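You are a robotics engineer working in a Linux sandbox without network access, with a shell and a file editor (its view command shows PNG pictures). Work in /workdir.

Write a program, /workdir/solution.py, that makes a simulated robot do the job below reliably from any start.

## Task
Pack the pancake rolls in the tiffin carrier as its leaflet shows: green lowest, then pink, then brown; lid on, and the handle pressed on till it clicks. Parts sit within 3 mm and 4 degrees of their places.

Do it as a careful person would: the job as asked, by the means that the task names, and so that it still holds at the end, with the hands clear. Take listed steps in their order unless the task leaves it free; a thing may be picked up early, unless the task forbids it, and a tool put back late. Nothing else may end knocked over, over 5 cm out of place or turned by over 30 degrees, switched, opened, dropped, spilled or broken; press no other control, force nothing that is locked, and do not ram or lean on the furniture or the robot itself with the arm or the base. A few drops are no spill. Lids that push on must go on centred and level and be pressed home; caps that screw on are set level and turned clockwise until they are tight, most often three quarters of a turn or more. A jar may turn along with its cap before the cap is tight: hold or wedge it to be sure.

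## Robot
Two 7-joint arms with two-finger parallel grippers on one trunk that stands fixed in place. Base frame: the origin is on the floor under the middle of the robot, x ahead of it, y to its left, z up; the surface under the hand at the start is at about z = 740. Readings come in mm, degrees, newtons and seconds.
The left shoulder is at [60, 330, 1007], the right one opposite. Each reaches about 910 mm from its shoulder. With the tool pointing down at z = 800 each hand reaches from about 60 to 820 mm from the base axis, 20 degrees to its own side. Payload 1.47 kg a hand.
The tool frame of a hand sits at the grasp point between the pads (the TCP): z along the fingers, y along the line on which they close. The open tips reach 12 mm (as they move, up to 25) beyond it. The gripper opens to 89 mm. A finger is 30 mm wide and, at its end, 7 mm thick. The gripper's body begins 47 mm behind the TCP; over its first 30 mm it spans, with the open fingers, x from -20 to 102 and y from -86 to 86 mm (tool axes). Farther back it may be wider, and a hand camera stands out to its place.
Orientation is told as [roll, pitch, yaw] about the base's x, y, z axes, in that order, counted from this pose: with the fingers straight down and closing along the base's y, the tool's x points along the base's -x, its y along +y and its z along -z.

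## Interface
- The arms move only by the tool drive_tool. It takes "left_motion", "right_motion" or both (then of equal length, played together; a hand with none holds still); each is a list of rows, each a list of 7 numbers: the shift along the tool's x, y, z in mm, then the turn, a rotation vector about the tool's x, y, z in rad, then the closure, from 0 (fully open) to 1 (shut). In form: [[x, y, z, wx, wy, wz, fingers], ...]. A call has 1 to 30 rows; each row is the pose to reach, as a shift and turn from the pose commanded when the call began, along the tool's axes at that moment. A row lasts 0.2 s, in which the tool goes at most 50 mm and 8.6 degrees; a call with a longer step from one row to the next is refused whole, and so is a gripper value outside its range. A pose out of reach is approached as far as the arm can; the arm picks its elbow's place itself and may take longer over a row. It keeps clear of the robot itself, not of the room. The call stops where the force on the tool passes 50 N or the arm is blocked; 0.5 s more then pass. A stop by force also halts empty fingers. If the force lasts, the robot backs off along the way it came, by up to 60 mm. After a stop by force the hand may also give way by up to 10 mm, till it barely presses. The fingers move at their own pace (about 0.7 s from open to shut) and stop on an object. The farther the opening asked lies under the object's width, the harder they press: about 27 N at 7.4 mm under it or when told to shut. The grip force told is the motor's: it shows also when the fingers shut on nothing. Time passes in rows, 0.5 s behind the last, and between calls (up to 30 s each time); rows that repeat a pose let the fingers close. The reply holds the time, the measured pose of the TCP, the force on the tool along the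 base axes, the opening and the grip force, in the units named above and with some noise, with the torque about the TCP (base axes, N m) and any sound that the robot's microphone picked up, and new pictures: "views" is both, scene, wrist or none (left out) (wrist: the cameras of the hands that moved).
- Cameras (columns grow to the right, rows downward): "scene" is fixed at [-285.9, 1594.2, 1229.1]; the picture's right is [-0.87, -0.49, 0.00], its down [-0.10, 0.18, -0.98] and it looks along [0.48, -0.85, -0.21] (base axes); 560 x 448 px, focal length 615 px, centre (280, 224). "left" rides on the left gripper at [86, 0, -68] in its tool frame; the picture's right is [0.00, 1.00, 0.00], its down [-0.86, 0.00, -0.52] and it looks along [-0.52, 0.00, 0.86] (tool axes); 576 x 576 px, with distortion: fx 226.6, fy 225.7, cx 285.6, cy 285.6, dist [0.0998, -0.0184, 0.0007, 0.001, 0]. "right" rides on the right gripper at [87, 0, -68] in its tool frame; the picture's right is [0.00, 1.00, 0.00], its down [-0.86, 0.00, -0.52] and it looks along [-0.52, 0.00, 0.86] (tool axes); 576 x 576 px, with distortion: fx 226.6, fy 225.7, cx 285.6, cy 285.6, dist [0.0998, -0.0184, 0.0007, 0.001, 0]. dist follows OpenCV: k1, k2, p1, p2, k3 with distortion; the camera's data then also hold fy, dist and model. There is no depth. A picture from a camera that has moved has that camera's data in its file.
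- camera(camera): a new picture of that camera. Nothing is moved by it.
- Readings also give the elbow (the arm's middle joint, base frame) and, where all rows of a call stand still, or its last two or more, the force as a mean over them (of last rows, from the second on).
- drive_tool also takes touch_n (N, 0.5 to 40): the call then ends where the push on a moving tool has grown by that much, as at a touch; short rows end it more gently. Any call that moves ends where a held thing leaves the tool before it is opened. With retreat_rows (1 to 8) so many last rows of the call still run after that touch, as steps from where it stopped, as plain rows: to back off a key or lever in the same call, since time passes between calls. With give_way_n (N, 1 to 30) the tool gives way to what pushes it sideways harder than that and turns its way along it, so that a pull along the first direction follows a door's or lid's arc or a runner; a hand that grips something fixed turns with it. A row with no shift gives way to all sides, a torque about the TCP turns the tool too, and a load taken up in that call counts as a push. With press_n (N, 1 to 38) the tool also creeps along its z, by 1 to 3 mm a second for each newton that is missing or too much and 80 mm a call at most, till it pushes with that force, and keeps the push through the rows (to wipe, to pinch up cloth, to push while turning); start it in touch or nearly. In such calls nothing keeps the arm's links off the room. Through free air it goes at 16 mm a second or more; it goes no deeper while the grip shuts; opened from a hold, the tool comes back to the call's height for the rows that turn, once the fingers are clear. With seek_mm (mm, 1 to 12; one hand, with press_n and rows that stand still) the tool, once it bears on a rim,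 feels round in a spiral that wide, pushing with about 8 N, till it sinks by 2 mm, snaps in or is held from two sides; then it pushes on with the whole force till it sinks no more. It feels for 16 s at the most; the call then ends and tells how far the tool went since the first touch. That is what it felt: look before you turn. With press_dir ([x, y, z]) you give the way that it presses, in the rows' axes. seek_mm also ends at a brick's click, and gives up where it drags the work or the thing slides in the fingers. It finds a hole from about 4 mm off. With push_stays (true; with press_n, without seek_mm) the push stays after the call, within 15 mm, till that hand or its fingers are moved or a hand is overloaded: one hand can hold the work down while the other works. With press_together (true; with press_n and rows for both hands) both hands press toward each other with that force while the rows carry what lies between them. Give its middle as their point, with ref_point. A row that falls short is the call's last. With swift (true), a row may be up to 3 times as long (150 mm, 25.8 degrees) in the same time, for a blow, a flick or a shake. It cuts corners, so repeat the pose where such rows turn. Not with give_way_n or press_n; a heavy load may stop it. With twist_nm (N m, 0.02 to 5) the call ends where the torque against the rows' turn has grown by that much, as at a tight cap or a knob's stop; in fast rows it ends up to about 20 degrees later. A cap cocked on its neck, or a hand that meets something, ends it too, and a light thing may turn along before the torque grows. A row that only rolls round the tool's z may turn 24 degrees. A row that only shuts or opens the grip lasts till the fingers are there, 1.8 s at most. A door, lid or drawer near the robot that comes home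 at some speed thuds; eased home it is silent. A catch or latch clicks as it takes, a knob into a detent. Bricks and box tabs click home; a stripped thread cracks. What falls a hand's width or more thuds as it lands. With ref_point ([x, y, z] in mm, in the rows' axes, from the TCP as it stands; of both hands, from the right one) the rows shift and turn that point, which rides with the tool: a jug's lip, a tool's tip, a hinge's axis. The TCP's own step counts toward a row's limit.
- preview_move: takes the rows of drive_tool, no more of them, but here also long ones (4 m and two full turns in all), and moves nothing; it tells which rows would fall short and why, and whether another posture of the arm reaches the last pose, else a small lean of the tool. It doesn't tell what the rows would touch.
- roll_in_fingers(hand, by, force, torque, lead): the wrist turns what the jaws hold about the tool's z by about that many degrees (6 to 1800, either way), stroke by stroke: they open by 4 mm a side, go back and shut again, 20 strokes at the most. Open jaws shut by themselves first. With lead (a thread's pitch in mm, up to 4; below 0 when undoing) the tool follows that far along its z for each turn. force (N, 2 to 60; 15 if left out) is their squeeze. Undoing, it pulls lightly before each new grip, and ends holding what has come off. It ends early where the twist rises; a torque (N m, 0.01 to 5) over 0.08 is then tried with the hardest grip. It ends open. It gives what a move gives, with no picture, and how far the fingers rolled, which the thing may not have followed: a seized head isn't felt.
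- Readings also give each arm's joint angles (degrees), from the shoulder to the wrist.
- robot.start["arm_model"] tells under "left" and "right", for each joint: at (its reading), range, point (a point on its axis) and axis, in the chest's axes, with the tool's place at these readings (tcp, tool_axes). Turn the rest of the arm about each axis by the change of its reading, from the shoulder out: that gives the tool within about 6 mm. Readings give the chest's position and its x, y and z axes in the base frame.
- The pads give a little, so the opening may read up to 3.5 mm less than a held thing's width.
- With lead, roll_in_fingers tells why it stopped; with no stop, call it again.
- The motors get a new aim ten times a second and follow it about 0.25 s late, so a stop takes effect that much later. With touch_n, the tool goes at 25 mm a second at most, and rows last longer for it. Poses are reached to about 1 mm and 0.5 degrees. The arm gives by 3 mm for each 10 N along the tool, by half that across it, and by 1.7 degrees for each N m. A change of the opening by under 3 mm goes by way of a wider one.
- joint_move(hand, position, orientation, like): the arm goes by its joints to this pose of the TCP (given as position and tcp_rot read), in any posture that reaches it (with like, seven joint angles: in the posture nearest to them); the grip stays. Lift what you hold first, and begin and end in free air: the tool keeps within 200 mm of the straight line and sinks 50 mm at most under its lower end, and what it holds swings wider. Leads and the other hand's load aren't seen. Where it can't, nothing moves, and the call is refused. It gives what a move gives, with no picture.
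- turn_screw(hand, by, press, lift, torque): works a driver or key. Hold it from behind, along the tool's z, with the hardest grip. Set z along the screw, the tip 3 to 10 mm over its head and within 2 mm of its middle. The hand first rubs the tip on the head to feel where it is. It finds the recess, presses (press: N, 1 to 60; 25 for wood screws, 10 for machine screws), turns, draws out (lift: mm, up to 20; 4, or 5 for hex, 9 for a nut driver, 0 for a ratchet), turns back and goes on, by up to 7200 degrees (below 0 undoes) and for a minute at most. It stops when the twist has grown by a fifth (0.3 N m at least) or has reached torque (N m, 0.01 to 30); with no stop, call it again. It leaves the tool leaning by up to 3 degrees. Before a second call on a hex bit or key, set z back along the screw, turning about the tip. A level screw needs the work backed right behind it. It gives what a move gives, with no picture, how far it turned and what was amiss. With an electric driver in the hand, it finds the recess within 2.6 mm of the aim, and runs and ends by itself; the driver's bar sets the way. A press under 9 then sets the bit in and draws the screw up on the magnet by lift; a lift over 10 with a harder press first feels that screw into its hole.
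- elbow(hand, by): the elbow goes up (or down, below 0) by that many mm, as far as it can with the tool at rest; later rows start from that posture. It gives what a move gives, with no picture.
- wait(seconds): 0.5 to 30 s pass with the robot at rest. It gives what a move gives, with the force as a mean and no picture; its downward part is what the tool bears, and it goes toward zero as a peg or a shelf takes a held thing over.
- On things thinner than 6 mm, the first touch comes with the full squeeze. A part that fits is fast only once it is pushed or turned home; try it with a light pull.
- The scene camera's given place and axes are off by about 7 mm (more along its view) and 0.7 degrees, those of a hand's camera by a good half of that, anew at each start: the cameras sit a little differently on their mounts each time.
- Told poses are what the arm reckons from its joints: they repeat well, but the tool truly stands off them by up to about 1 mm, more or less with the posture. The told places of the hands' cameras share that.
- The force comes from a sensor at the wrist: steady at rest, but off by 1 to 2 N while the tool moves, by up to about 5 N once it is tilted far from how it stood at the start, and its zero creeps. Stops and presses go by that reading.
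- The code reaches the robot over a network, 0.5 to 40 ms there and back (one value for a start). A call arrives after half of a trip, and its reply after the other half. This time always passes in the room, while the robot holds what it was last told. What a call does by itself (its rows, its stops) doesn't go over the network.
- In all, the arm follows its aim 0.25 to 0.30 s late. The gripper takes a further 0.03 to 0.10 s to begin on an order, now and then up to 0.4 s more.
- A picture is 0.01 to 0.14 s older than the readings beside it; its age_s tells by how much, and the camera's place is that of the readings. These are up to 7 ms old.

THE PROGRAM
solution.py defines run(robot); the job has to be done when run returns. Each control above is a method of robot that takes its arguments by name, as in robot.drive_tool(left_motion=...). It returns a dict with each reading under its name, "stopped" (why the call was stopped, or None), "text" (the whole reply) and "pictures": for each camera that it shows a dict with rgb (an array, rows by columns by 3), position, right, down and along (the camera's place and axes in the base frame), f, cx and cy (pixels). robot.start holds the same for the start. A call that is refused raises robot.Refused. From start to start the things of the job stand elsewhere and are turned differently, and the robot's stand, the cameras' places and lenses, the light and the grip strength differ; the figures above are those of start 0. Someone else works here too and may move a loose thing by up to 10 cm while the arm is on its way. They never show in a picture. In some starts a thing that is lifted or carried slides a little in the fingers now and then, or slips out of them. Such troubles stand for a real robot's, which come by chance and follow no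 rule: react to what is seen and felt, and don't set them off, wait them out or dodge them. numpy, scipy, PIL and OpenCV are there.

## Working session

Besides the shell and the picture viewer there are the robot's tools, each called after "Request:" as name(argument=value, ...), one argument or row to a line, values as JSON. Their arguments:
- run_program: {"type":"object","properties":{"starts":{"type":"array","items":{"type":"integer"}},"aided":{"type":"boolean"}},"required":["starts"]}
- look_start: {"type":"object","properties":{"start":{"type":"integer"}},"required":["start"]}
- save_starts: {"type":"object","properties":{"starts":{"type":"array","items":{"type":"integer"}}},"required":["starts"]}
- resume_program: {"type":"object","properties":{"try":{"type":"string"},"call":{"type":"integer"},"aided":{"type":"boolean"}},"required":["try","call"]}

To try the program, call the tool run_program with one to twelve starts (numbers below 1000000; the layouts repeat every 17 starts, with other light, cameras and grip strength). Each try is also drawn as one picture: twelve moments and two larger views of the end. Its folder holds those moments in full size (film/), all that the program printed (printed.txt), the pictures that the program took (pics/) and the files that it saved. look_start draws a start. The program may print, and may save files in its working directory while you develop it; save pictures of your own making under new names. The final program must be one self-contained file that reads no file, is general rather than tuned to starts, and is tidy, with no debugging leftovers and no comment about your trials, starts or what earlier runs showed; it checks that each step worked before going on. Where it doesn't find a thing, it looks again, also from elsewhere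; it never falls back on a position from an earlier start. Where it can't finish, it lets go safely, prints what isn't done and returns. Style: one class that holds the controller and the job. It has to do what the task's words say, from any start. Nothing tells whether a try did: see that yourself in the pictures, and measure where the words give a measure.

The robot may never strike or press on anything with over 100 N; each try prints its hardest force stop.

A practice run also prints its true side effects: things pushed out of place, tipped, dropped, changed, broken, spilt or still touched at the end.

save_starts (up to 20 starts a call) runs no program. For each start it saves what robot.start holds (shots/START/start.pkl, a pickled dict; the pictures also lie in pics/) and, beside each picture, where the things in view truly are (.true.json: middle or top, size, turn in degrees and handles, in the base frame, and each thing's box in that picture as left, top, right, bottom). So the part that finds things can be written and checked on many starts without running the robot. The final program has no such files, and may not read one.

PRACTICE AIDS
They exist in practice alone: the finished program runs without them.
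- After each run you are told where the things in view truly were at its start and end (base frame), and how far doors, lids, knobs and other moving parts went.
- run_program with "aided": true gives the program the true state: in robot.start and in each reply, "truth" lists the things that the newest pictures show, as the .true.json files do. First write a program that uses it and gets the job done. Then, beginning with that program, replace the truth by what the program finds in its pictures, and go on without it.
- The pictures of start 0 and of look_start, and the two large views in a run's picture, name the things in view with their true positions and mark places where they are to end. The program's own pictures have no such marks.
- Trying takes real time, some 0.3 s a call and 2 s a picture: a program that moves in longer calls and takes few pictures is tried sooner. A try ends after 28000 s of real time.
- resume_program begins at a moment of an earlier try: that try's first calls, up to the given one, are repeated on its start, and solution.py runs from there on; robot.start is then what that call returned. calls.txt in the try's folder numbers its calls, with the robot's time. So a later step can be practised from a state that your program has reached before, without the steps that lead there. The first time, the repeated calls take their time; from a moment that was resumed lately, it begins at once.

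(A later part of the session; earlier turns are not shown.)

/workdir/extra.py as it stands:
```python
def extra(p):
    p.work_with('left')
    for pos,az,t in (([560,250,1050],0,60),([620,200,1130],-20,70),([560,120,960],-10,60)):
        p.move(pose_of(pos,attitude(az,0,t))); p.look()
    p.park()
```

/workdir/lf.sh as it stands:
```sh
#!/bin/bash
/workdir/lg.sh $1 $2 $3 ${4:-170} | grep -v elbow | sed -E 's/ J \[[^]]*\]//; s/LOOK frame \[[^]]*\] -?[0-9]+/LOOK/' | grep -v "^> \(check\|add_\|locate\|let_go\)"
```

```bash
cd /workdir && cat src/40_look.py src/50_find.py
```

```text
    # ---------------------------------------------------------------- looking

    def look(self):
        """A picture from the working hand, with a mask of the pixels that the hand leaves free."""
        picture = self.robot.camera(camera=self.hand)["pictures"][self.hand]
        axes = np.array([picture["right"], picture["down"], picture["along"]], float).T
        told = pose_of(picture["position"], Rotation.from_matrix(axes).as_matrix())
        lens = np.array([[picture["f"], 0, picture["cx"]], [0, picture.get("fy", picture["f"]), picture["cy"]],
                         [0, 0, 1]])
        view = SimpleNamespace(hand=self.hand, rgb=np.asarray(picture["rgb"], np.float32), told=told, lens=lens,
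                               distortion=np.array(picture.get("dist", np.zeros(5)), float), tool=self.tool,
                               opening=round(self.state[f"{self.hand}_grip_width"]))
        self.place_camera(view)
        return view

    def place_camera(self, view):
        view.camera = view.told @ self.mount[view.hand]
        hidden = np.zeros(view.rgb.shape[:2], np.uint8)
        for piece in hand_shape(view.opening).fingers:
            cv2.fillConvexPoly(hidden, cv2.convexHull(project(view, apply(view.tool, piece)).astype(np.int32)), 1)
        hidden[int(project(view, apply(view.tool, [28, 0, -48]))[1]):] = 1
        view.free = 1 - cv2.dilate(hidden, np.ones((9, 9), np.uint8)).astype(np.float32)

    def calibrate(self):
        """Turns the hand about its camera to learn how that sits on its mount. Gives the pictures taken."""
        side, views = SIDE[self.hand], []
        for x, y, azimuth, lean, tilt in ((540, 220, -100, 0, 22), (580, 220, -30, 0, 3), (560, 200, 0, 0, 28),
                                          (585, 180, 0, 22, 22), (535, 180, 80, 0, 25), (530, 215, 10, -20, 20)):
            axes = attitude(azimuth * side, lean * side, tilt)
            self.move(pose_of([x, y * side, TABLE_Z + 345] - axes @ CAMERA_IN_TOOL, axes))
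            views.append(self.look())
        lines, seen = self.track_corners(views[2], views)

        def misses(mount):
            cameras = np.array([view.told @ nudge(mount) for view in views])
            eyes, along = cameras[:, :3, 3], np.einsum("vij,vpj->vpi", cameras[:, :3, :3], lines)
            across = (np.eye(3) - along[..., None] * along[..., None, :]) * seen[..., None, None]
            points = np.linalg.solve(across.sum(0), np.einsum("vpij,vj->pi", across, eyes)[..., None])[..., 0]
            errors = (unit(points - eyes[:, None]) - along)[seen] * views[0].lens[0, 0]
            return np.r_[errors.ravel(), mount / [40, 40, 40, 4, 4, 4]]

        mount = np.zeros(6)
        for scale in (1.0, 0.2):
            mount = least_squares(misses, mount, loss="cauchy", f_scale=scale).x
        self.mount[self.hand] = nudge(mount)
        for view in views:
            self.place_camera(view)
        return views

    @staticmethod
    def track_corners(first, views):
        """Sight lines of the first view's corners in all views, and where they were really found."""
        def texture(rgb):
            grey = np.log(blur(rgb.mean(axis=2), 0.8) + 15)
            return np.clip(128 + 220 * (grey - blur(grey, 5)), 0, 255).astype(np.uint8)

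        def inner(free):
            return cv2.erode((free > 0.99).astype(np.uint8), np.ones((31, 31), np.uint8), borderValue=0)

        level, shape, template = TABLE_Z + 20, first.free.shape, texture(first.rgb)
        corners = cv2.goodFeaturesToTrack(template, 250, 0.02, 8, mask=inner(first.free), blockSize=7)
        if corners is None:
            raise RuntimeError("a hand camera shows nothing")
        ground = on_level(first, np.indices(shape)[::-1].transpose(1, 2, 0), level).reshape(*shape, 3)
        lines, seen = [], []
        for view in views:
            pixels = project(view, ground)
            warped = texture(sample(view.rgb, pixels))
            there, found, _ = cv2.calcOpticalFlowPyrLK(template, warped, corners, None, winSize=(15, 15), maxLevel=2)
            back, _, _ = cv2.calcOpticalFlowPyrLK(warped, template, there, None, winSize=(15, 15), maxLevel=2)
            seen.append((found[:, 0] > 0) & (norm(back - corners, axis=2)[:, 0] < 0.3)
                        & (sample(inner(sample(view.free, pixels)), there[:, 0]) > 0))
            lines.append(sight_lines(view, project(view, on_level(first, there, level))))
        keep = np.sum(seen, axis=0) >= 4
        return np.array(lines)[:, keep], np.array(seen)[:, keep]


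    # ---------------------------------------------------------------- finding parts

    @staticmethod
    def tints(rgb):
        logs = np.log(rgb + 6)
        return np.stack([logs[..., 0] - logs[..., 1], logs[..., 2] - logs[..., 1], np.log(rgb.mean(axis=-1) + 6)], -1)

    def learn_table_colour(self, views):
        tints = np.vstack([self.tints(blur(view.rgb, 1.5))[view.free > 0] for view in views])
        greenish = (tints[:, 0] < -0.1) & (tints[:, 0] > -0.45) & (tints[:, 1] > -0.35)
        self.table_colour[self.hand] = np.median(tints[greenish], axis=0)

    def likeness(self, rgb, colour, hand):
        """From 0 to 1, how well pixels of a hand's camera match a named colour."""
        tints, (low, high) = self.tints(rgb) - self.table_colour[hand], np.array(COLOURS[colour], np.float32).T
        inside = np.minimum(tints - low, high - tints) / np.float32([0.1, 0.16, 0.4])
        return np.clip(0.5 + inside.min(axis=-1), 0, 1)

    @staticmethod
    def outline(thing, view, spacing=2.5):
        """Points, tangents, normals and colours of a part's edges in a view."""
        pieces = []
        for points, colour, thickness in PARTS[thing.kind].outlines:
            points, tangents, normals = silhouette(apply(thing.pose, points), view.camera[:3, 3], spacing)
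            pieces.append((points + thickness * normals, tangents, normals, np.full(len(points), colour)))
        return [np.concatenate(column) for column in zip(*pieces)]

    def visible(self, points, view, thing):
        """Which points of a part show in a view, past the hand, the part itself and the other parts."""
        shown = sample(view.free, project(view, points)) > 0.99
        way = view.camera[:3, 3] - points
        steps = np.minimum(np.r_[4:70:2.0, 70:260:3.0], norm(way, axis=1)[:, None])
        probes = points[:, None] + unit(way)[:, None] * steps[..., None]
        screens = [thing] * (thing.kind not in LAYERS) + self.others(thing, self.load)
        if self.load and self.load is not thing:
            screens.append(SimpleNamespace(kind=self.load.kind, pose=view.tool @ self.in_hand))
        for other in screens:
            near = shown[:, None] & (norm(probes - other.pose[:3, 3], axis=2) < PARTS[other.kind].radius)
            if near.any():
                near[near] = distance_to(other, probes[near]) < (-0.7 if other is thing else 0.5)
                shown &= ~near.any(axis=1)
        return shown

    def share_visible(self, thing, view):
        return self.visible(self.outline(thing, view, 8)[0], view, thing).mean()

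    def edge_profiles(self, view, points, tangents, normals, colours, reach):
        """Edge strength across an outline, in half pixels to either side, and the size of a pixel there."""
        centres = project(view, points)
        along = unit(project(view, points + 0.1 * tangents) - centres)
        outward = (project(view, points + 0.1 * normals) - centres) * 10
        outward -= along * (outward * along).sum(axis=1, keepdims=True)
        steps = np.arange(-2 * reach - 5, 2 * reach + 6) / 2
        lines = centres[:, None] + unit(outward)[:, None] * steps[:, None]
        rgb = sum(sample(view.rgb, lines + along[:, None] * shift) for shift in (-2, -1, 0, 1, 2)) / 5
        rgb = (rgb[:, :-2] + rgb[:, 1:-1] + rgb[:, 2:]) / 3
        inner, outer = rgb[:, :-8], rgb[:, 8:]
        strength = norm(rgb[:, 5:-3] - rgb[:, 3:-5], axis=2) / (rgb.mean(axis=(1, 2))[:, None] + 25)
        for colour in set(colours) - {""}:
            rows = colours == colour
            if colour in COLOURS:
                fall = self.likeness(inner[rows], colour, view.hand) - self.likeness(outer[rows], colour, view.hand)
                strength[rows] *= np.clip(2 * fall, 0, 1)
            else:
                strength[rows] *= (inner[rows].sum(axis=2) < outer[rows].sum(axis=2)) == (colour == "dark")
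        strength *= sample(view.free, lines[:, 5:-5]) > 0.5
        return strength, 1 / np.maximum(norm(outward, axis=1), 1e-3)

    def match_edges(self, thing, view, reach):
        """For each visible outline point: how it moves with the part, and its edge's distance and strength."""
        edges = self.outline(thing, view)
        shown = self.visible(edges[0], view, thing)
        if not shown.any():
            return np.zeros((0, 6)), np.zeros(0), np.zeros(0)
        points, tangents, normals, colours = (column[shown] for column in edges)
        strength, pixel = self.edge_profiles(view, points, tangents, normals, colours, reach)
        before, here, after = strength[:, :-2], strength[:, 1:-1], strength[:, 2:]
        offsets = (np.arange(1 - 2 * reach, 2 * reach)
                   + ((after - before) / np.maximum(4 * here - 2 * (after + before), 1e-6)).clip(-1, 1)) / 2
        peaks = (here > before) * (here >= after) * here ** 2 / (here ** 2 + 0.07 ** 2)
        best = np.arange(len(points)), (peaks * np.exp(-(offsets / reach) ** 2)).argmax(axis=1)
        local, facing = apply(inv(thing.pose), points), normals @ thing.pose[:3, :3]
        return np.c_[facing, np.radians(np.cross(local, facing))] / pixel[:, None], offsets[best], peaks[best]

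    def fit(self, thing, views, freedom=RESTING, searches=SEARCH):
        """Moves a part's pose onto the edges that the views show. Gives the share of its outline that is found.

        The freedom is how far off the pose may be, along and about the part's own axes.
        """
        prior, change, stiffness = thing.pose, np.zeros(6), 4 / np.square(freedom)
        fewest, found = 0.2 * len(self.outline(thing, views[0])[0]), 0.0
        for reach in searches:
            rows, misses, weights = map(np.concatenate, zip(*(self.match_edges(thing, view, reach) for view in views)))
            step = np.zeros(6)
            for scale in (reach, reach / 2, reach / 4, reach / 4):
                trust = weights / (1 + ((misses - rows @ step) / scale) ** 2) ** 2
                step = np.linalg.solve(rows.T * trust @ rows + np.diag(stiffness),
                                       rows.T @ (trust * misses) - stiffness * change)
            change += step
            thing.pose = prior @ nudge(change)
            found = weights @ (abs(misses - rows @ step) < 1.3) / max(len(rows), fewest)
        return found

    def confirm(self, thing, views, freedom=RESTING, searches=SEARCH, enough=0.45):
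        """How well the views show a part about where it is believed to be, or zero. Its pose is refined."""
        believed, results = thing.pose, []
        for reaches in (searches, (4, 3, 2, 2)):
            thing.pose = believed
            results.append((self.fit(thing, views, freedom, reaches), thing.pose))
            if results[-1][0] > 0.72:
                break
        found, pose = max(results, key=lambda result: result[0])
        thing.pose = pose if found > enough else believed
        return found if found > enough else 0.0

    def best_turn(self, thing, views):
        """Turns a round part so that its lugs or posts lie on the strongest edges."""
        def score(pose):
            total = 0.0
            for view in views:
                edges = self.outline(SimpleNamespace(kind=thing.kind, pose=pose), view)
                outer = norm(apply(inv(pose), edges[0])[:, :2], axis=1) > 74
                strength = self.edge_profiles(view, *(column[outer] for column in edges), 2)[0].max(axis=1)
                total += np.sum(strength / (strength + 0.1))
            return total

        thing.pose = max((thing.pose @ pose_of(yaw=yaw) for yaw in range(-90, 90, 2)), key=score)

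    def recognise(self, thing, views, freedom, searches, enough):
        """Confirms a part that, if it is round, may be turned any way."""
        if thing.kind in ("frame", "tin") and self.confirm(thing, views, freedom, searches, enough=0.2):
            self.best_turn(thing, views)
        return self.confirm(thing, views, freedom, searches, enough)

    def from_above(self, views, colour, level):
        """A map of how well each place at a height matches a colour; zero where no view shows it."""
        ground, total, seen = MAP + level * UP, 0, 0
        for view in views:
            pixels = project(view, ground)
            weight = sample(view.free, pixels) * (300 / norm(ground - view.camera[:3, 3], axis=2)) ** 4
            total = total + weight * sample(self.likeness(blur(view.rgb, 0.8), colour, view.hand), pixels)
            seen = seen + weight
        return (total / np.maximum(seen, 0.02)).astype(np.float32)

    def find_table(self, views):
        """Finds the table, and its far right corner, by which the walls and the shelf are placed."""
        table = self.from_above(views, "table", TABLE_Z)
        rows, columns = (np.flatnonzero(table.sum(axis=axis) * MAP_STEP > 200) for axis in (1, 0))
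        self.on_table[rows[0]:rows[-1], columns[0]:columns[-1]] = True
        self.corner = MAP[rows[-1], columns[0]] + TABLE_Z * UP

    def floor_under(self, place):
        """The height of the table or the tray at a place."""
        trays = [thing for thing in self.others() if "tray" in thing.kind]
        return TABLE_Z + TRAY_FLOOR * any(distance_to(thing, np.r_[place[:2], TABLE_Z]) < 0 for thing in trays)

    def candidates(self, kind, views, floor=None):
        """Poses at which the views show a part's patch of colour, the likeliest first."""
        colour, height, size = PARTS[kind].patch
        match = self.from_above(views, colour, (floor or TABLE_Z + 2) + height) * self.on_table
        for thing in self.others():
            if colour == "grey" == PARTS[thing.kind].patch[0] and thing.kind != kind:
                match *= distance_to(thing, MAP + (TABLE_Z + 2) * UP) > 2
        half = int(norm(size) / 2 / MAP_STEP) + 8
        offsets = (np.indices((2 * half + 1,) * 2).transpose(1, 2, 0) - half) * MAP_STEP
        yaws = np.arange(-180, 0, min(10.0, 900 / size[0])) if len(size) == 2 else [0.0]
        scores, poses = [], []
        for yaw in yaws:
            local = abs(offsets @ pose_of(yaw=yaw)[:2, :2]) if len(size) == 2 else norm(offsets, axis=2)[..., None]
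            beyond = (local - np.array(size) / 2).max(axis=2)
            inside, around = beyond < 0, (beyond > 2) & (beyond < 12)
            scores.append(cv2.filter2D(match, -1, inside / inside.sum() - around / around.sum()))
        score, turn = np.max(scores, axis=0), np.argmax(scores, axis=0)
        score *= MAP[..., 0] < self.corner[0] - 80
        while score.max() > 0.15 and len(poses) < PARTS[kind].count + 6:
            at = np.unravel_index(score.argmax(), score.shape)
            place = MAP[at] + (floor or self.floor_under(MAP[at])) * UP
            poses.append(pose_of(place, yaw=yaws[turn[at]]) @ PARTS[kind].stance)
            score[norm(MAP - MAP[at], axis=2) < np.clip(0.6 * size[0], 30, 60)] = 0
        return poses

    def identify(self, thing, poses, views, freedom=RESTING):
        """Takes the pose that the part's outline bears out best and that no twin has. Tells whether there is one."""
        def taken(pose):
            return any(distance_to(twin, pose[:3, 3]) < 4 for twin in self.others(thing) if twin.kind == thing.kind)

        def hidden(view):
            core = apply(thing.pose, block((-20, 0, 20), [0], [0]))
            return self.share_visible(thing, view) < 0.25 or (
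                thing.kind in LAYERS and not self.visible(core, view, thing).any())

        chosen, most = None, 0.0
        for pose in itertools.filterfalse(taken, poses):
            thing.pose = pose
            best = sorted(views, key=lambda view: -self.share_visible(thing, view) / gap(view.camera, pose)[0])[:3]
            if hidden(best[0]):
                continue
            found = self.recognise(thing, best, freedom, SEARCH, enough=0.5)
            if found > most + 0.1 and not taken(thing.pose):
                chosen, most = thing.pose, found
            if most > 0.7:
                break
        thing.pose = chosen
        return chosen is not None
```

```bash
cd /workdir && cat src/60_watch.py src/80_job.py dev.py
```

```text
    # ---------------------------------------------------------------- keeping track of parts

    def survey(self):
        """Calibrates both cameras and finds every part."""
        for self.hand in SIDE:
            self.unwind()
        views = []
        for hand in ("right", "left"):
            self.work_with(hand)
            views += self.calibrate()
            self.learn_table_colour([view for view in views if view.hand == hand])
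        self.find_table(views)
        for kind in PARTS:
            poses = self.candidates(kind, views)
            for thing in self.of_kind(kind):
                self.identify(thing, poses, views)

    def look_at(self, points, height=170.0, axes=None, unlike=None):
        """Takes a picture from the handiest pose over the posts that shows the points past the fingers."""
        middle = points.mean(axis=0)
        now = self.coordinates(pose_of(middle, self.tool[:3, :3] if axes is None else axes))
        ahead = bearing(middle - SHOULDER[self.hand])
        turns = [now[3:], *block((now[3], ahead - 50, ahead, ahead + 50), [0], (0, 20, 35, 50))]
        offsets = block(range(-150, 151, 30), range(-150, 151, 30), [height])
        if unlike:
            offsets = offsets[norm((middle + offsets - unlike.camera[:3, 3])[:, :2], axis=1) > 100]
        options = sorted(itertools.product(turns, offsets),
                         key=lambda option: norm(option[0] - now[3:]) * (3 if self.load else 1) + norm(option[1][:2]))
        best, most = None, -1.0
        for turn, offset in options:
            axes = attitude(*turn)
            tool = pose_of(middle + offset - axes @ CAMERA_IN_TOOL, axes)
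            tool = shifted(tool, max(8 - self.headroom(tool), 0) * UP)
            x, y, z = (sight := apply(inv(tool), points) - CAMERA_IN_TOOL).T
            shown = (x < 0.2 * z) & (x > -0.95 * z) & (abs(y) < 0.9 * np.hypot(x, z))
            if self.load and shown.mean() > most + 0.08:
                probes = CAMERA_IN_TOOL + unit(sight)[:, None] * np.arange(30, 180, 3)[:, None]
                shown &= distance_to(SimpleNamespace(kind=self.load.kind, pose=self.in_hand), probes).min(axis=1) > 3
            if shown.mean() > most + 0.08 and self.strain(tool, self.hand) < 0.8 and self.free_room([tool]) > 15:
                best, most = tool, shown.mean()
                if most > 0.92:
                    break
        if best is None:
            raise RuntimeError("the camera cannot be brought there")
        self.travel(best)
        return self.look()

    def whereabouts(self, thing, last_seen, views):
        """Poses at which a lost part may be. It may also have fallen onto the carrier."""
        top = self.stack[-1]
        if thing is top:
            return self.candidates(thing.kind, views, TABLE_Z if last_seen is None else last_seen[2, 3])
        poses = self.candidates(thing.kind, views)
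        if self.frame.pose is not None and (top.kind == "tin" or thing.kind == "tin"):
            floor = (self.seats(thing.kind)[0] @ inv(PARTS[thing.kind].stance))[2, 3]
            poses = [pose for pose in self.candidates(thing.kind, views, floor) if self.in_carrier(pose)] + poses
        return poses

    @staticmethod
    def fallen(kind, poses, view):
        """Poses of a fallen part that have its patch on the same lines of sight as the given ones."""
        eye, patch = view.camera[:3, 3], PARTS[kind].patch[1] * UP
        for pose, fall in itertools.product(poses, PARTS[kind].falls):
            seen, lying = apply(pose, patch) - eye, apply(pose @ fall, patch) - eye
            yield shifted(pose @ fall, seen * lying[2] / seen[2] - lying)

    def spot(self, thing, place, last_seen):
        """Looks for a part around a place, and gives two views of it if it is there."""
        views, stacked = [self.look_at(place + ring(140, 0, 24), height=340)], among(thing, self.stack)
        poses = self.whereabouts(thing, last_seen, views)
        falls = [] if stacked else self.fallen(thing.kind, poses[:4], views[0])
        if self.identify(thing, poses, views) or self.identify(thing, falls, views, FALLEN):
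            with suppress(RuntimeError):
                views.append(self.look_at(apply(thing.pose, PARTS[thing.kind].corners), unlike=views[0]))
            freedom = RESTING if stacked else ROLLED if thing.kind in LAYERS else FALLEN
            if self.recognise(thing, views, freedom, WIDE_SEARCH, enough=0.35):
                self.settle(thing)
                return views
        thing.pose = None
        return None

    def search(self, thing):
        """Looks for a part that is not where it was believed to be: near there first, then all over the table."""
        places = [] if thing.pose is None else [np.r_[thing.pose[:2, 3], TABLE_Z]]
        places += sorted(block((430, 680), (-330, -100, 130, 400), [TABLE_Z]),
                         key=lambda place: norm(place - (places or [self.tool[:3, 3]])[0]))
        last_seen, thing.pose = thing.pose, None
        for place in places:
            with suppress(RuntimeError):
                if not self.load and place[1] * SIDE[self.hand] < -300:
                    self.work_with(OTHER[self.hand])
                if views := self.spot(thing, place, last_seen):
                    return views
        raise LookupError(f"the {thing.kind} is nowhere to be seen")

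    def take_stock(self):
        """Looks for each part of the job whose place is not known."""
        for thing in self.things:
            if thing.pose is None and (thing is self.frame or PARTS[thing.kind].openings):
                self.search(thing)

    def settle(self, thing):
        """Puts a part that was measured to lie about flat on the table or a tray exactly so."""
        rest = self.floor_under(thing.pose[:3, 3]) + PARTS[thing.kind].stance[2, 3]
        if max(abs(thing.pose[2, 3] - rest), np.radians(tilt_of(thing.pose)) * PARTS[thing.kind].radius) < 2.5:
            thing.pose = pose_of(np.r_[thing.pose[:2, 3], rest], yaw=yaw_of(thing.pose))

    def still_there(self, thing, view):
        """False if a view ought to show a part and does not."""
        believed = thing.pose
        there = self.share_visible(thing, view) < 0.3 or self.confirm(thing, [view], enough=0.25)
        there, thing.pose = there and gap(believed, thing.pose)[0] < 8, believed
        return there

    def missing_near(self, thing, view):
        """The loose parts around a part that a view shows to have gone."""
        return [other for other in self.others(thing) if PARTS[other.kind].openings
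                and not self.in_carrier(other.pose) and gap(other.pose, thing.pose)[0] < 230
                and self.share_visible(other, view) > 0.6 and not self.still_there(other, view)]

    def follow_carrier(self, views):
        """Refines the carrier's pose by its top part and its posts, and tells whether the views show it there."""
        top, before = self.stack[-1], self.stack[-1].pose
        if not self.confirm(top, views, freedom=(4, 4, 1, 0.3, 0.3, 3)):
            return False
        top.pose = upright(top.pose)
        if top is not self.unchecked:
            for thing in self.stack[:-1] + self.packed_rolls:
                thing.pose = top.pose @ inv(upright(before)) @ thing.pose
        if top.kind in ("tin", "lid"):
            self.fit(self.frame, views, (0.2, 0.2, 0.2, 0.02, 0.02, 0.3), (5, 3, 2, 2))
        return True

    def locate_carrier(self, axes=None):
        """Gives views from where the carrier shows well. If it has been moved, it is found anew."""
        top, before = self.stack[-1], self.stack[-1].pose
        height = PARTS[top.kind].skin[:, 2].max() if top is not self.frame else 0
        views = [self.look_at(apply(before, ring(85, height, 24)), axes=axes)]
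        if self.follow_carrier(views):
            return views
        carrier = [(thing, inv(before) @ thing.pose) for thing in self.others(self.load) if self.in_carrier(thing.pose)]
        for thing, _ in carrier:
            thing.pose = before if thing is top else None
        found = before
        try:
            views = self.search(top)
            found = pose_of(top.pose[:3, 3], yaw=yaw_of(before) + wrap(yaw_of(top.pose) - yaw_of(before), 180))
        finally:
            for thing, relative in carrier:
                thing.pose = found @ relative
        if top.kind == "lid":
            self.best_turn(self.frame, views)
        raise RuntimeError("the carrier has been moved")

    def holds(self, thing, force=0.25):
        """Whether the fingers press on something as wide as a part. A light force is read several times."""
        forces = [self.reading("grip_force")]
        while len(forces) < 4 and np.mean(forces) < force + 0.5:
            self.drive([self.tool])
            forces.append(self.reading("grip_force"))
        return 2.5 < self.reading("grip_width") < PARTS[thing.kind].openings[2] + 3.5 and np.mean(forces) > force

    def check_load(self, view):
        """Measures how the load sits in the fingers. If it has left them, it is looked for."""
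        load, held = self.load, self.holds(self.load)
        freedom = PINCHED if load.kind in LAYERS else LOOSE
        if self.confirm(load, [view], freedom, (24, 16, 10, 6, 4, 3, 2), enough=0.3 if held else 0.45):
            self.in_hand = inv(view.tool) @ load.pose
        elif not held:
            self.load = None
            self.search(load)
            if load.kind in ("tin", "lid") and self.in_carrier(load.pose):
                self.stack.append(load)
                self.unchecked = load
            raise RuntimeError(f"the {load.kind} has left the hand")

    # ---------------------------------------------------------------- the job

    def loose(self, kind):
        """The parts of a kind that are not packed yet."""
        return [thing for thing in self.of_kind(kind) if not among(thing, self.stack + self.packed_rolls)]

    def move_aside(self, thing):
        """Takes a part to lay it on a free spot, where it is out of the way and easier to take."""
        cost, hand, grip = self.best_grip(thing, self.free_seats(thing), cramped=True)
        if cost == np.inf:
            raise LookupError(f"no hand can take the {thing.kind}")
        self.pick_up(thing, hand, grip, self.put_aside)

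    def fetch(self, thing, plan, errand):
        """Picks a part up as planned. Where no grip would get it to its seat, it is laid elsewhere first."""
        cost, hand, grip = plan
        if cost < np.inf:
            self.pick_up(thing, hand, grip, errand)
        else:
            self.move_aside(thing)

    def hemmed_in(self):
        """A loose part that would be hard to take once all the tins are stacked beside it, if there is one."""
        def ease(thing):
            return min(awkward + self.taking(thing, hand, grip) for hand in SIDE for grip, awkward in grips(thing.kind))

        near = [thing for thing in self.others() if thing.kind in (*LAYERS, "handle")
                and not self.in_carrier(thing.pose) and gap(thing.pose, self.frame.pose)[0] < 220]
        self.things += [SimpleNamespace(kind="tin", pose=shifted(self.frame.pose, (BASE_HEIGHT + TIN_HEIGHT * level) * UP))
                        for level in range(3)]
        hard = next((thing for thing in near if ease(thing) > 4), None)
        del self.things[-3:]
        return hard

    def misfit(self, thing, seats):
        """How far a part is off the nearest of the seats, as a share of what the task allows."""
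        seat = min(seats, key=lambda seat: gap(thing.pose, seat)[1])
        angle = tilt_of(thing.pose) if thing.kind == "lid" else gap(thing.pose, seat)[1]
        return max(norm((thing.pose - seat)[:2, 3]) / 3, angle / 4)

    def add_part(self, kind):
        """Tells whether a tin, the lid or the handle is seen to be on. If not, one is fetched."""
        self.locate_carrier()
        if self.unchecked:
            thing, self.unchecked = self.stack.pop(), None
            if kind == "handle" or self.misfit(thing, self.seats(kind)) < 1.1:
                self.stack.append(thing)
                return True
        thing = min(self.loose(kind), key=lambda thing: (
            not self.in_carrier(thing.pose), tilt_of(thing.pose) < 5, norm(thing.pose[:2, 3])))
        if kind == "tin" and (neighbour := self.hemmed_in()):
            self.move_aside(neighbour)
        else:
            errand = {"tin": self.thread_tin, "lid": self.set_lid, "handle": self.press_handle}[kind]
            self.fetch(thing, self.best_grip(thing, self.seats(kind)), errand)
        return False

    def bedded(self, colour):
        """Looks into the top tin, and gives the rolls that lie there, each with its misfit and its nearest bed."""
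        views, found = self.locate_carrier(), []
        for roll in [roll for roll in self.loose(colour) if self.in_carrier(roll.pose)]:
            seen = self.confirm(roll, views)
            misfit, bed = min((self.misfit(roll, self.seats(colour, bed)), bed) for bed in BEDS)
            if seen and misfit < 2.5:
                found.append((roll, misfit, bed))
            else:
                self.search(roll)
        return found

    def add_rolls(self, colour):
        """Tells whether three rolls are seen to lie right in the top tin. If not, one is eased or fetched."""
        right = {}
        for roll, misfit, bed in self.bedded(colour):
            if misfit > 0.7 and self.eased.count((colour, bed)) < 4:
                self.eased.append((colour, bed))
                self.ease_roll(roll, bed)
                return False
            if misfit < 1:
                right[bed] = roll
        beds = [bed for bed in BEDS if bed not in right]
        rolls = [roll for roll in self.loose(colour) if not among(roll, right.values())]
        if not beds:
            self.packed_rolls += right.values()
        elif 0 in right:
            self.move_aside(right[0])
        else:
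            plans = {(index, bed): self.best_grip(roll, self.seats(colour, bed))
                     for index, roll in enumerate(rolls) for bed in beds}
            first = min(itertools.permutations(range(len(rolls))), key=lambda order: (
                not self.in_carrier(rolls[order[0]].pose), sum(min(plans[pair][0], 30) for pair in zip(order, beds))))[0]
            self.fetch(rolls[first], plans[first, beds[0]], partial(self.lay_roll, beds[0]))
        return not beds

    def complete(self, kind):
        """Works at one step of the leaflet till it is seen to be done."""
        step, rounds = (self.add_rolls, 24) if kind in LAYERS else (self.add_part, 16)
        for _ in range(rounds):
            try:
                self.take_stock()
                if self.load:
                    self.errand()
                elif step(kind):
                    return
            except (RuntimeError, self.robot.Refused) as mishap:
                print(f"Once more: {mishap}.")
        raise LookupError("too many attempts went wrong")

    def withdraw(self):
        """Sets down what the hand still holds, on a free spot or else right where it is, and clears the hand."""
        troubles = (RuntimeError, LookupError, self.robot.Refused)
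        with suppress(*troubles):
            if self.load:
                self.put_aside()
        with suppress(*troubles):
            if self.load:
                self.lower(shifted(self.load.pose, (TABLE_Z - self.load.pose[2, 3]) * UP), beyond=0, force=2)
                self.let_go(self.load.pose)
            self.park()

    def pack(self):
        steps = [kind for colour in LAYERS for kind in ("tin", colour)] + ["lid", "handle"]
        try:
            self.survey()
            while steps:
                self.complete(steps[0])
                steps.pop(0)
            print("The carrier is packed.")
        except (RuntimeError, LookupError, self.robot.Refused) as reason:
            print(f"Not done: {', '.join(steps)} ({reason}).")
        self.withdraw()


def run(robot):
    TiffinPacker(robot).pack()


# ---- development hooks
import pickle, time, traceback, builtins, os
np.set_printoptions(precision=1, suppress=True, linewidth=200)
_N={'carrier frame':'frame','enamel tin':'tin','enamel lid':'lid','carrier handle':'handle','green pancake roll':'green','pink pancake roll':'pink','brown pancake roll':'brown'}
_LOG=open('log.txt','w'); _REC=[]; _SUM=[]
def _log(*a): print(*a,file=_LOG,flush=True)
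class _Robot:
    def __init__(s,r): s.r=r; s.start=r.start; s.Refused=r.Refused; s.n=0; s.truth=[]; s.ey=0; s.t=0
    def __getattr__(s,name):
        def call(**k):
            s.n+=1; d=getattr(s.r,name)(**k); s.t=d.get('time',s.t)
            if name=='camera': s.truth=d.get('truth') or []; return d
            h=k.get('hand') or ('left' if 'left_motion' in k else 'right'); s.ey=min(s.ey,d['right_elbow'][1]) if s.n>5 else 0
            ex=[l[:110] for l in d['text'].splitlines() if not l.startswith(('left_','right_','left joints','right joints','chest','time','truth'))]
            _log('     #%d t%.0f %s %s'%(s.n,s.t,name[:5],h[0]),len(k.get(h+'_motion',[])),{a:b for a,b in k.items() if 'motion' not in a and a!='hand'} or '',np.array(d[h+'_position']),np.array(d[h+'_tcp_rot']),'F',np.array(d[h+'_ft_force']),'w',d[h+'_grip_width'],d[h+'_grip_force'],'J',np.array(d[h+'_joint angles']).astype(int),ex or '')
            return d
        return call
def _err(p,th):
    c=[t for t in p.robot.truth if _N.get(t['name'])==th.kind]
    if not c or th.pose is None: return ''
    mid=apply(th.pose,[0,0,{'tin':22.5,'lid':18,'handle':34.3,'frame':90}.get(th.kind,0)])
    t=min(c,key=lambda t:norm(t['centre']-mid))
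    return 'err %s yaw %.1f tilt %.1f/%s'%(mid-t['centre'],0 if th.kind=='lid' else wrap(yaw_of(th.pose)-t['yaw'],180),tilt_of(th.pose),t['tilt'])
def _state(p):
    T=p.robot.truth; f=[t for t in T if t['name']=='carrier frame']
    if not f: return ''
    F=pose_of([*f[0]['centre'][:2],0],yaw=f[0]['yaw'])
    return 'frame %s %d '%(f[0]['centre'][:2],f[0]['yaw'])+' '.join('%s(%.1f,%.1f,%d|%d,%d)'%(_N[t['name']][:2],*apply(inv(F),t['centre']),0 if 'lid' in t['name'] else wrap(t['yaw']-f[0]['yaw'],90),t['tilt']) for t in sorted(T,key=lambda t:t['centre'][2]) if t['name'] in _N and t is not f[0] and norm(apply(inv(F),t['centre'])[:2])<75)
class Dev(TiffinPacker):
    def look(p):
        v=super().look(); v.n=p.robot.n
        _REC.append(dict(view=SimpleNamespace(**{k:x for k,x in vars(v).items() if k not in('rgb','free')}),truth=p.robot.truth,things=[(t.kind,t.pose) for t in p.things],load=next((i for i,t in enumerate(p.things) if t is p.load),None),mount=p.mount,colour=p.table_colour,corner=p.corner))
        _log('   #%d LOOK'%v.n,_state(p)); return v
    def fit(p,th,views,*a,**k):
        b=th.pose; r=super().fit(th,views,*a,**k)
        if p.quiet is not None: p.quiet.append(float(r)); return r
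        _log('   fit',th.kind,[v.n for v in views],'sup %.2f'%r,th.pose[:3,3],'%.1f'%yaw_of(th.pose),'moved %.1f %.1f'%gap(b,th.pose),_err(p,th) if views[0].n==_REC[-1]['view'].n else ''); return r
    def still_there(p,th,v):
        p.quiet=[]; r=super().still_there(th,v); q=p.quiet; p.quiet=None
        if q and (not r or max(q)<.5): _log('   still_there',th.kind,r,np.round(q,2).tolist())
        return r
    quiet=None
    def misfit(p,th,seats):
        r=super().misfit(th,seats)
        if r<5: _log('   misfit',th.kind,'%.2f'%r,apply(inv(p.stack[-1].pose),th.pose[:3,3]))
        return r
def _trace(name):
    f=getattr(TiffinPacker,name)
    def g(p,*a,**k):
        _log('>',name,*[getattr(x,'kind',x if isinstance(x,(str,int,float)) else '') for x in a],p.coordinates(a[0].pose@a[2]) if name=='pick_up' else '')
        try: return f(p,*a,**k)
        except Exception as e:
            if not hasattr(e,'seen'): e.seen=1; _log('!!',name,repr(e)); _SUM.append('#%d %s'%(p.robot.n,str(e)[:70]))
            raise
    setattr(Dev,name,g)
for _n in 'survey complete add_part add_rolls pick_up search locate_carrier check_load put_aside lay_roll thread_tin set_lid press_handle let_go move_aside ease_roll'.split():
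    if hasattr(TiffinPacker,_n): _trace(_n)
def run(robot):
    p=Dev(_Robot(robot)); t0=time.process_time()
    try:
        p.pack()
        if 'extra' in globals(): extra(p)
    except Exception: _log(traceback.format_exc()); print(traceback.format_exc()[-600:])
    p.robot.camera(camera='scene'); _log('END',_state(p),_SUM,'calls',p.robot.n,'pics',len(_REC),'t',p.robot.t,'cpu %.0f'%(time.process_time()-t0),'elbow',p.robot.ey)
    pickle.dump(_REC,open('rec.pkl','wb'))
```

```bash
cd /workdir && cat src/70_handle.py; cat ed.py lq.sh resume.py
```

```text
    # ---------------------------------------------------------------- choosing grips

    def seats(self, kind, bed=0):
        """The poses in which a part sits right on the top of the carrier."""
        top = self.stack[-1].pose
        if kind in LAYERS:
            return [top @ pose_of([BED_PITCH * bed, 0, TIN_FLOOR + ROLL_MIDDLE], yaw=yaw) for yaw in (90, -90)]
        if kind == "lid":
            return [top @ pose_of((TIN_HEIGHT - LID_PLUG) * UP, yaw=yaw) for yaw in range(0, 360, 45)]
        height = POST_HEIGHT - SOCKET_DEPTH if kind == "handle" else BASE_HEIGHT + TIN_HEIGHT * (len(self.stack) - 1)
        return [upright(self.frame.pose) @ pose_of(height * UP, yaw=yaw) for yaw in (0, 180)]

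    def way_down(self, kind, seat):
        """A part's pose before it goes down to its seat, and where it is let go."""
        inward = (self.stack[-1].pose[:3, 3] - seat[:3, 3]) * [1, 1, 0]
        if not self.in_carrier(seat):
            return shifted(seat, 50 * UP), shifted(seat, 2 * UP)
        if kind in LAYERS:
            return shifted(seat, 50 * UP + 0.28 * inward), shifted(seat, 10 * UP + 0.043 * inward)
        return shifted(seat, (self.frame.pose[2, 3] + POST_HEIGHT + 14 - seat[2, 3]) * UP), seat

    def difficulty(self, hand, tools, opening, thing, room_wanted):
        """How tight and how strained it is for a hand to pass these poses; infinite if it cannot."""
        strain = max(self.strain(tool, hand) for tool in tools)
        if strain > 1:
            return np.inf
        points = self.hand_points(tools, hand, opening)
        points[:, 2] += (self.floor_under(tools[0][:3, 3]) + 5 - points[:, 2]).clip(0, 8)
        room = self.room_for(points, thing)
        return np.inf if room < 0.1 else strain ** 2 + 4 * np.exp(-room / room_wanted)

    def taking(self, thing, hand, grip):
        """The difficulty of taking a part. It grows with each earlier attempt of the same sort."""
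        tool = thing.pose @ grip
        tools = [tool, backed_off(tool, 20), backed_off(tool, HOVER), shifted(tool, HOVER * UP)]
        repeats = sum(norm((tool - tried)[:3, 3]) < 25 and gap(tool, tried)[1] < 20 for tried in self.attempts[hand])
        return repeats + self.difficulty(hand, tools, self.opening_for(thing), thing, 2.0)

    def opening_for(self, thing):
        """How wide the fingers go round a part: only just wide enough where it lies in the carrier."""
        return PARTS[thing.kind].openings[3 if self.in_carrier(thing.pose) else 0]

    def in_carrier(self, pose):
        return norm((pose - self.frame.pose)[:2, 3]) < POST_RADIUS - 15

    def setting(self, thing, hand, grip, seat):
        """The difficulty of setting a part on a seat."""
        above, down = (pose @ grip for pose in self.way_down(thing.kind, seat))
        tools = [down, shifted(down, (above - down)[:3, 3] / 3), above]
        return self.difficulty(hand, tools, np.mean(PARTS[thing.kind].openings[2:]), thing, 1.5)

    def best_grip(self, thing, seats, cramped=False):
        """The cost, hand and grip of the easiest way to take a part to one of the seats."""
        ways = grips(thing.kind, cramped or self.in_carrier(thing.pose))
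        takes = sorted(((awkward + self.taking(thing, hand, grip), hand, grip) for hand in SIDE for grip, awkward in ways),
                       key=lambda take: take[0])
        best = (np.inf, None, None)
        for cost, hand, grip in takes:
            if cost >= best[0]:
                break
            cost += min(self.setting(thing, hand, grip, seat) for seat in seats)
            if cost < best[0]:
                best = (cost, hand, grip)
        return best

    def free_seats(self, thing):
        """Poses on the roomiest spot of the table that both hands reach."""
        def room(place):
            points = place + np.vstack([ring(radius, 9, 24) for radius in (0, 35, 70, 105, 140)])
            return min(distance_to(other, points).clip(None, 25).mean() for other in self.others(thing))

        place = max(block(range(380, 561, 30), range(-180, 181, 30), [TABLE_Z]),
                    key=lambda place: room(place) - norm(place[:2] - [470, 0]) / 100)
        stances = [PARTS[thing.kind].stance] + [fall for fall in PARTS[thing.kind].falls if tilt_of(fall) > 45]
        return [pose_of(place, yaw=yaw_of(self.frame.pose) + yaw) @ stance
                for stance in stances for yaw in (90, -90, 45, -45, 135, -135, 0, 180)]

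    # ---------------------------------------------------------------- taking and setting down

    def pick_up(self, thing, hand, grip, errand):
        """Takes a part, after a last look at it from right above. The errand is what is to be done with it."""
        self.work_with(hand)
        self.opening[hand] = self.opening_for(thing)
        self.attempts[hand].append(thing.pose @ grip)
        self.travel(backed_off(thing.pose @ grip, HOVER))
        believed, above, view = thing.pose, self.tool, self.look()
        seen = self.recognise(thing, [view], RESTING, WIDE_SEARCH, enough=0.45)
        missing = self.missing_near(thing, view) if seen else [thing]
        for other in missing:
            self.search(other)
        if missing or max(gap(believed, thing.pose)) > 10:
            raise RuntimeError(f"something has been moved at the {thing.kind}")
        self.settle(thing)
        tool = thing.pose @ grip
        if self.move(backed_off(tool, 35), tool, step=5, touch_n=3) and gap(self.tool, tool)[0] > 3:
            self.move(above)
            raise RuntimeError(f"the fingers met something beside the {thing.kind}")
        if not self.close_on(thing):
            self.move(above)
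            self.search(thing)
            raise RuntimeError(f"the fingers missed the {thing.kind}")
        self.load, self.in_hand, self.errand = thing, inv(grip), errand
        self.carry(self.way_down(thing.kind, thing.pose)[0], step=12)

    def close_on(self, thing):
        """Tells whether the fingers get hold of a part. A soft roll is pinched no narrower than it takes."""
        for narrower in (0, 0.1, 0.6, 1.2, 1.8) if thing.kind in LAYERS else (0,):
            self.set_opening(PARTS[thing.kind].openings[1] - narrower)
            if self.holds(thing, force=0.5):
                return True
            self.set_opening(self.opening_for(thing))
        return False

    def carry(self, *poses, **options):
        """Moves the load straight through poses of its own, and tells why it stopped short, if it did."""
        return self.move(*(pose @ inv(self.in_hand) for pose in poses), **options)

    def lower(self, pose, beyond, force):
        """Lowers the load to a pose and slowly a little beyond. Gives how far over the pose it comes to rest."""
        if not self.carry(shifted(pose, 8 * UP), step=5, touch_n=4):
            self.carry(shifted(pose, -beyond * UP), step=1.5, touch_n=force)
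        return self.load.pose[2, 3] - pose[2, 3]

    def let_go(self, seat):
        """Opens the fingers just enough, and draws them back along themselves."""
        load, self.load = self.load, None
        load.pose = seat
        self.set_opening(PARTS[load.kind].openings[3])
        self.move(backed_off(self.tool, 40), step=10)

    def put_aside(self):
        """Sets the load down on a free spot of the table, in the handiest pose to which there is a way."""
        self.check_load(self.look())
        seats, grip = self.free_seats(self.load), inv(self.in_hand)
        costs = [self.setting(self.load, self.hand, grip, seat) + rank / 6 for rank, seat in enumerate(seats)]
        for rank in np.argsort(costs)[:np.isfinite(costs).sum()]:
            with suppress(RuntimeError):
                self.travel(self.way_down(self.load.kind, seats[rank])[0] @ grip)
                self.lower(seats[rank], beyond=0 if self.load.kind in LAYERS else 3, force=2)
                self.let_go(seats[rank])
                return
        raise RuntimeError(f"there is no room for the {self.load.kind}")

    def bring_over(self, bed=0):
        """Brings the load over its seat, looks at both once more, and gives the seat."""
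        def chosen_seat():
            cost = partial(self.setting, self.load, self.hand, inv(self.in_hand))
            seat = min(self.seats(kind, bed), key=cost)
            if cost(seat) == np.inf:
                self.errand = self.put_aside
                raise RuntimeError(f"the {kind} needs another grip")
            return seat

        kind = self.load.kind
        self.check_load(self.look())
        views = self.locate_carrier((chosen_seat() @ inv(self.in_hand))[:3, :3])
        planned = chosen_seat()
        self.travel(self.way_down(kind, planned)[0] @ inv(self.in_hand))
        view = self.look()
        self.check_load(view)
        if not (self.still_there(self.stack[-1], view) and self.follow_carrier([view, *views])):
            raise RuntimeError("the carrier has been moved")
        return min(self.seats(kind, bed), key=lambda seat: gap(seat, planned)[1])

    def leave_on_carrier(self, seat):
        self.unchecked = self.load
        self.stack.append(self.load)
        self.let_go(seat)

    def lay_roll(self, bed):
        seat = self.bring_over(bed)
        above, down = self.way_down(self.load.kind, seat)
        fingers = apply(down @ inv(self.in_hand), hand_shape(round(PARTS[self.load.kind].openings[3])).points)
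        fingers = fingers[fingers[:, 2] < seat[2, 3] + 11]
        sink = next((sink for sink in np.arange(9.5, 0, -0.5)
                     if distance_to(self.stack[-1], fingers - sink * UP).min(initial=9) > 0.4), 0)
        down = shifted(down, -sink * UP)
        if self.carry(above, down, step=4, touch_n=2) and gap(self.load.pose, down)[0] > 4:
            self.carry(above, step=10)
            raise RuntimeError("the roll met something on its way into the tin")
        self.let_go(seat)

    def ease_roll(self, roll, bed):
        """Rests the fingertips astride a roll that lies a little off its seat, and slides it there."""
        def just_over(grip):
            fingers = np.vstack(hand_shape(ASTRIDE_OPENING).fingers)
            tools = (backed_off(roll.pose @ grip, distance) for distance in np.arange(0, HOVER, 0.5))
            return next(shifted(tool, UP) for tool in tools if distance_to(roll, apply(tool, fingers)).min() > 0)

        def cost(way):
            hand, tool = way
            tools = [shifted(tool, -4 * UP), backed_off(tool, 20), backed_off(tool, HOVER)]
            return 2 * norm(tool[:2, 2]) + self.difficulty(hand, tools, ASTRIDE_OPENING, roll, 2.0)

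        hand, tool = way = min(itertools.product(SIDE, [just_over(grip) for grip, _ in grips(roll.kind)]), key=cost)
        if cost(way) == np.inf:
            raise RuntimeError(f"no hand gets at the {roll.kind}")
        self.work_with(hand)
        self.opening[hand] = ASTRIDE_OPENING
        self.travel(backed_off(tool, HOVER))
        if not self.still_there(roll, self.look()):
            raise RuntimeError("the carrier has been moved")
        seat = min(self.seats(roll.kind, bed), key=lambda seat: gap(seat, roll.pose)[1])
        slide = shifted(seat, (roll.pose - seat)[2, 3] * UP) @ inv(upright(roll.pose))
        if not self.move(tool, step=3, touch_n=2.5) and self.press_lightly(force=2, depth=9):
            self.move(slide @ self.tool, step=0.6)
        self.move(shifted(self.tool, 4 * UP), backed_off(tool, HOVER), step=10)

    def press_lightly(self, force, depth):
        """Goes down step by step, reading the force at rest, and tells whether that has grown so much."""
        start, pushes = self.tool, []
        for down in np.arange(0, depth, 0.6):
            self.drive([shifted(start, -down * UP)] * 3)
            pushes.append(self.reading("ft_force")[2])
            if pushes[-1] - pushes[0] > force:
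                return True
        return False

    def thread_tin(self):
        """Lowers a tin with its lugs over the posts. Where a lug lands on a post, it tries beside that."""
        seat = self.bring_over()
        above = self.way_down("tin", seat)[0]
        tips = shifted(seat, (self.frame.pose[2, 3] + POST_HEIGHT - LUG_HEIGHT - seat[2, 3]) * UP)
        self.carry(above, step=5)
        for slide in (0, 1.5, -1.5, 3, -3):
            if self.lower(tips @ pose_of([slide, 0, 0]), beyond=14, force=3) < -11:
                break
            self.carry(shifted(self.load.pose, 8 * UP), step=5)
        if self.load.pose[2, 3] > tips[2, 3] - 11 or self.lower(seat @ pose_of([slide, 0, 0]), beyond=3, force=3) > 8:
            self.carry(above, step=10, touch_n=8)
            raise RuntimeError("the tin did not go down the posts")
        self.leave_on_carrier(seat)

    def set_lid(self):
        seat = self.bring_over()
        above = self.way_down("lid", seat)[0]
        self.carry(above, step=5)
        if self.lower(seat, beyond=5, force=6) > 3:
            self.carry(above, step=10)
            raise RuntimeError("the lid did not go home")
        self.leave_on_carrier(seat)

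    def press_handle(self):
        """Feels the handle's sockets onto the posts, presses till they click, and tries them with a light pull."""
        seat = self.bring_over()
        above = self.way_down("handle", seat)[0]
        self.sounds.clear()
        self.carry(above, step=5)
        if self.lower(shifted(seat, SOCKET_DEPTH * UP), beyond=8, force=3) > -4:
            self.drive([self.tool] * 5, press_n=8, press_dir=(-self.tool[2, :3]).tolist(), seek_mm=5)
        self.carry(shifted(self.load.pose, (seat[2, 3] - 8 - self.load.pose[2, 3]) * UP), step=1, touch_n=14)
        fast = self.carry(shifted(self.load.pose, 28 * UP), step=1, touch_n=3)
        if not fast or self.load.pose[2, 3] > seat[2, 3] + (5 if self.sounds else 1):
            raise RuntimeError("the handle did not click")
        self.leave_on_carrier(seat)
def sub(f,*pairs):
    import glob
    f=glob.glob(f'/workdir/src/{f}*')[0]; s=open(f).read()
    for a,b in zip(pairs[::2],pairs[1::2]):
        assert s.count(a)==1,(f,s.count(a),a)
        s=s.replace(a,b)
    open(f,'w').write(s)
def meth(f,name,new):
    import glob,re
    f=glob.glob(f'/workdir/src/{f}*')[0]; s=open(f).read()
    m=re.search(r'(    @\w+\n)?    def '+name+r'\(.*?(?=\n    def |\n    @|\n    # ---|\n\ndef |\Z)',s,re.S); assert m,name
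    open(f,'w').write(s[:m.start()]+new.lstrip('\n')+s[m.end()+(0 if new else 1):])
#!/bin/bash
# quiet log: no LOOK state, only fits with decent support
/workdir/lf.sh $1 $2 $3 400 | sed -E 's/LOOK .*/LOOK/' | grep -v "sup 0\.[0-3]\|fit frame" | cut -c1-${4:-140}
"""resume.py RUN CALL [extra.py]: builds solution.py that restores the packer's beliefs at that look."""
from lab import *
import base64
run,n=sys.argv[1],int(sys.argv[2]); RV=runviews(run); r=RV[n][0]; last=RV[max(RV)][0]
st=pickle.load(open('shots/%d/start.pkl'%(int(run.split('start')[1])%17),'rb'))
S=dict(things=[None if q is None else q.tolist() for k,q in r['things']],load=r['load'],mount={h:m.tolist() for h,m in last['mount'].items()},colour={h:m.tolist() for h,m in last['colour'].items()},corner=last['corner'].tolist(),hand=r['view'].hand,start={k:st[k] for k in('arm_model','chest position')})
code='''
_S=%r
def _restore(p):
    p.robot.start={**p.robot.start,**_S['start']}; p.state=p.robot.start; p.hand=_S['hand']; p.robot.n=%d
    p.mount={h:np.array(m) for h,m in _S['mount'].items()}; p.table_colour={h:np.float32(m) for h,m in _S['colour'].items()}; p.corner=np.array(_S['corner'])
    p.on_table=(MAP[...,0]<p.corner[0])&(MAP[...,0]>p.corner[0]-750)&(MAP[...,1]>p.corner[1])
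    p.opening={h:p.state[h+'_grip_width'] for h in SIDE}
    for t,q in zip(p.things,_S['things']): t.pose=None if q is None else np.array(q)
    if _S['load'] is not None:
        p.load=p.things[_S['load']]; p.in_hand=inv(p.tool)@p.load.pose; p.opening[p.hand]=PARTS[p.load.kind].openings[1]
        p.errand={'tin':p.thread_tin,'lid':p.set_lid,'handle':p.press_handle}.get(p.load.kind,p.put_aside)
    ins=sorted([t for t in p.others(p.frame,p.load) if p.in_carrier(t.pose) and PARTS[t.kind].openings],key=lambda t:t.pose[2,3])
    p.stack+=[t for t in ins if t.kind not in LAYERS]; p.packed_rolls=[t for t in ins if t.kind in LAYERS and t.pose[2,3]<p.stack[-1].pose[2,3]]
    p.skip=[0,1,3,5,7,8][len(p.stack)-1]
    if 'before' in globals(): before(p)
_c=Dev.complete
def _complete(p,k):
    p.skip-=1
    if p.skip<0: _c(p,k)
Dev.survey=_restore; Dev.complete=_complete
'''%(json.loads(json.dumps(S,default=lambda o:o.tolist())),n)
open('solution.py','w').write(''.join(open(f).read() for f in sorted(glob.glob('src/*.py'))+['dev.py'])+code+''.join(open(f).read() for f in sys.argv[3:]))
```

```bash
cd /workdir && cat kin2.py; ls; ls runs 2>/dev/null | tail -30; cat lg.sh lf.sh
```

```text
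from kin import *
def house(q):
    T,P,A=fk('right',q); return (P[3]-100*A[3])[1]-47
def with_swivel(h,q,T,sw):
    q=ik(h,q,T,n=30)
    for _ in range(300):
        _,P,A=fk(h,q); J=np.c_[np.cross(A,T[:3,3]-P)/1000,A*.3].T; nv=np.linalg.svd(J)[2][-1]
        s=swivel(h,q); d=swivel(h,q+nv)-s
        if abs(s-sw)<.3: break
        q=ik(h,q+nv*np.clip((sw-s)/d,-4,4),T,n=2)
    return q
if __name__=='__main__':
  for q in ([35.5,-36.5,-19.5,139.5,0,0,0],[31.5,-36.5,-16.5,139.5,0,0,0],[16.5,-32.5,-6.5,132,0,0,0],[11.5,-33.5,-4.5,132,0,0,0],[13.5,-40.5,-13.5,137,0,0,0]): print(house(q))
  for s in range(17):
    d=pickle.load(open(f'shots/{s}/start.pkl','rb')); w=[t for t in truth(s) if 'enamel lid' in t['name']][0]['centre']
    q=np.array(d['right_joint angles']); T=pose_of(d['right_position'],attitude(0))
    g=with_swivel('right',[-50,-35,65,118,-30,80,30],T,33)
    way=np.linspace(q,g,12)
    print(s,w[0]-717,w[1]-460,q,'%.0f'%house(q),g.round(),'%.0f'%min(map(house,way)),'dev %.0f'%max(norm((fk('right',x)[0]-T)[:3,3]) for x in way),'z %.0f'%min(fk('right',x)[0][2,3] for x in way))
  q=np.array(d['left_joint angles']); T=pose_of(d['left_position'],attitude(0))
  for seed in ([80,35,-100,118,-30,80,30],[-100,-35,65,118,-30,80,30]):
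    g=with_swivel('left',seed,T,33); way=np.linspace(q,g,12)
    print(q,g.round(),'dev %.0f'%max(norm((fk('left',x)[0]-T)[:3,3]) for x in way),'z %.0f'%min(fk('left',x)[0][2,3] for x in way))
  print(AM['left']['axis'])
ba.py
base.py
calib.py
collect.py
crop.py
dev.py
dev_build.py
ed.py
exp.py
extra.py
geo.py
gf.py
gm.py
gs.py
gs2.py
gs3.py
gt.py
he0_left.npy
he0_right.npy
kin.py
kin2.py
lab.py
lf.sh
lg.sh
log.txt
lq.sh
lying.py
meas.py
mont.py
pics
plansim.py
rep.py
resume.py
runs
shots
show.py
solution.py
src
st.py
start0
survey.py
t1.py
t10.py
t11.py
t2.py
t3.py
t4.py
t5.py
t6.py
t7.py
t8.py
t9.py
x1.py
x2.py
018_start26
019_start26
020_start26
021_start26
022_start26
023_start26
024_start8
025_start8
026_start8
027_start3
028_start14
029_start14
030_start14
031_start17
031_start18
031_start20
031_start21
031_start23
031_start24
031_start27
031_start28
031_start29
031_start30
031_start32
031_start33
032_start20
033_start20
034_start20
035_start20
036_start30
#!/bin/bash
# lg.sh RUN FROMCALL TOCALL
awk -v a=$2 -v b=$3 '{if(match($0,/^ +#[0-9]+/)){s=substr($0,RSTART,RLENGTH);gsub(/[ #]/,"",s);n=s+0} if(n>=a&&n<=b)print}' /workdir/runs/$1/log.txt | sed -E "s/ +/ /g; s/\[ /[/g; s/ \]/]/g; s/'touch_n': //; s/stopped in row ([0-9]+) \((left|right) hand\): the force on the tool changed by as much as was asked[^']*/TOUCH\1/; s/drive //; s/\. / /g; s/\.\]/]/g; s/'stops so far: [0-9]+',? ?//" | cut -c1-${4:-200}
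#!/bin/bash
/workdir/lg.sh $1 $2 $3 ${4:-170} | grep -v elbow | sed -E 's/ J \[[^]]*\]//; s/LOOK frame \[[^]]*\] -?[0-9]+/LOOK/' | grep -v "^> \(check\|add_\|locate\|let_go\)"
```

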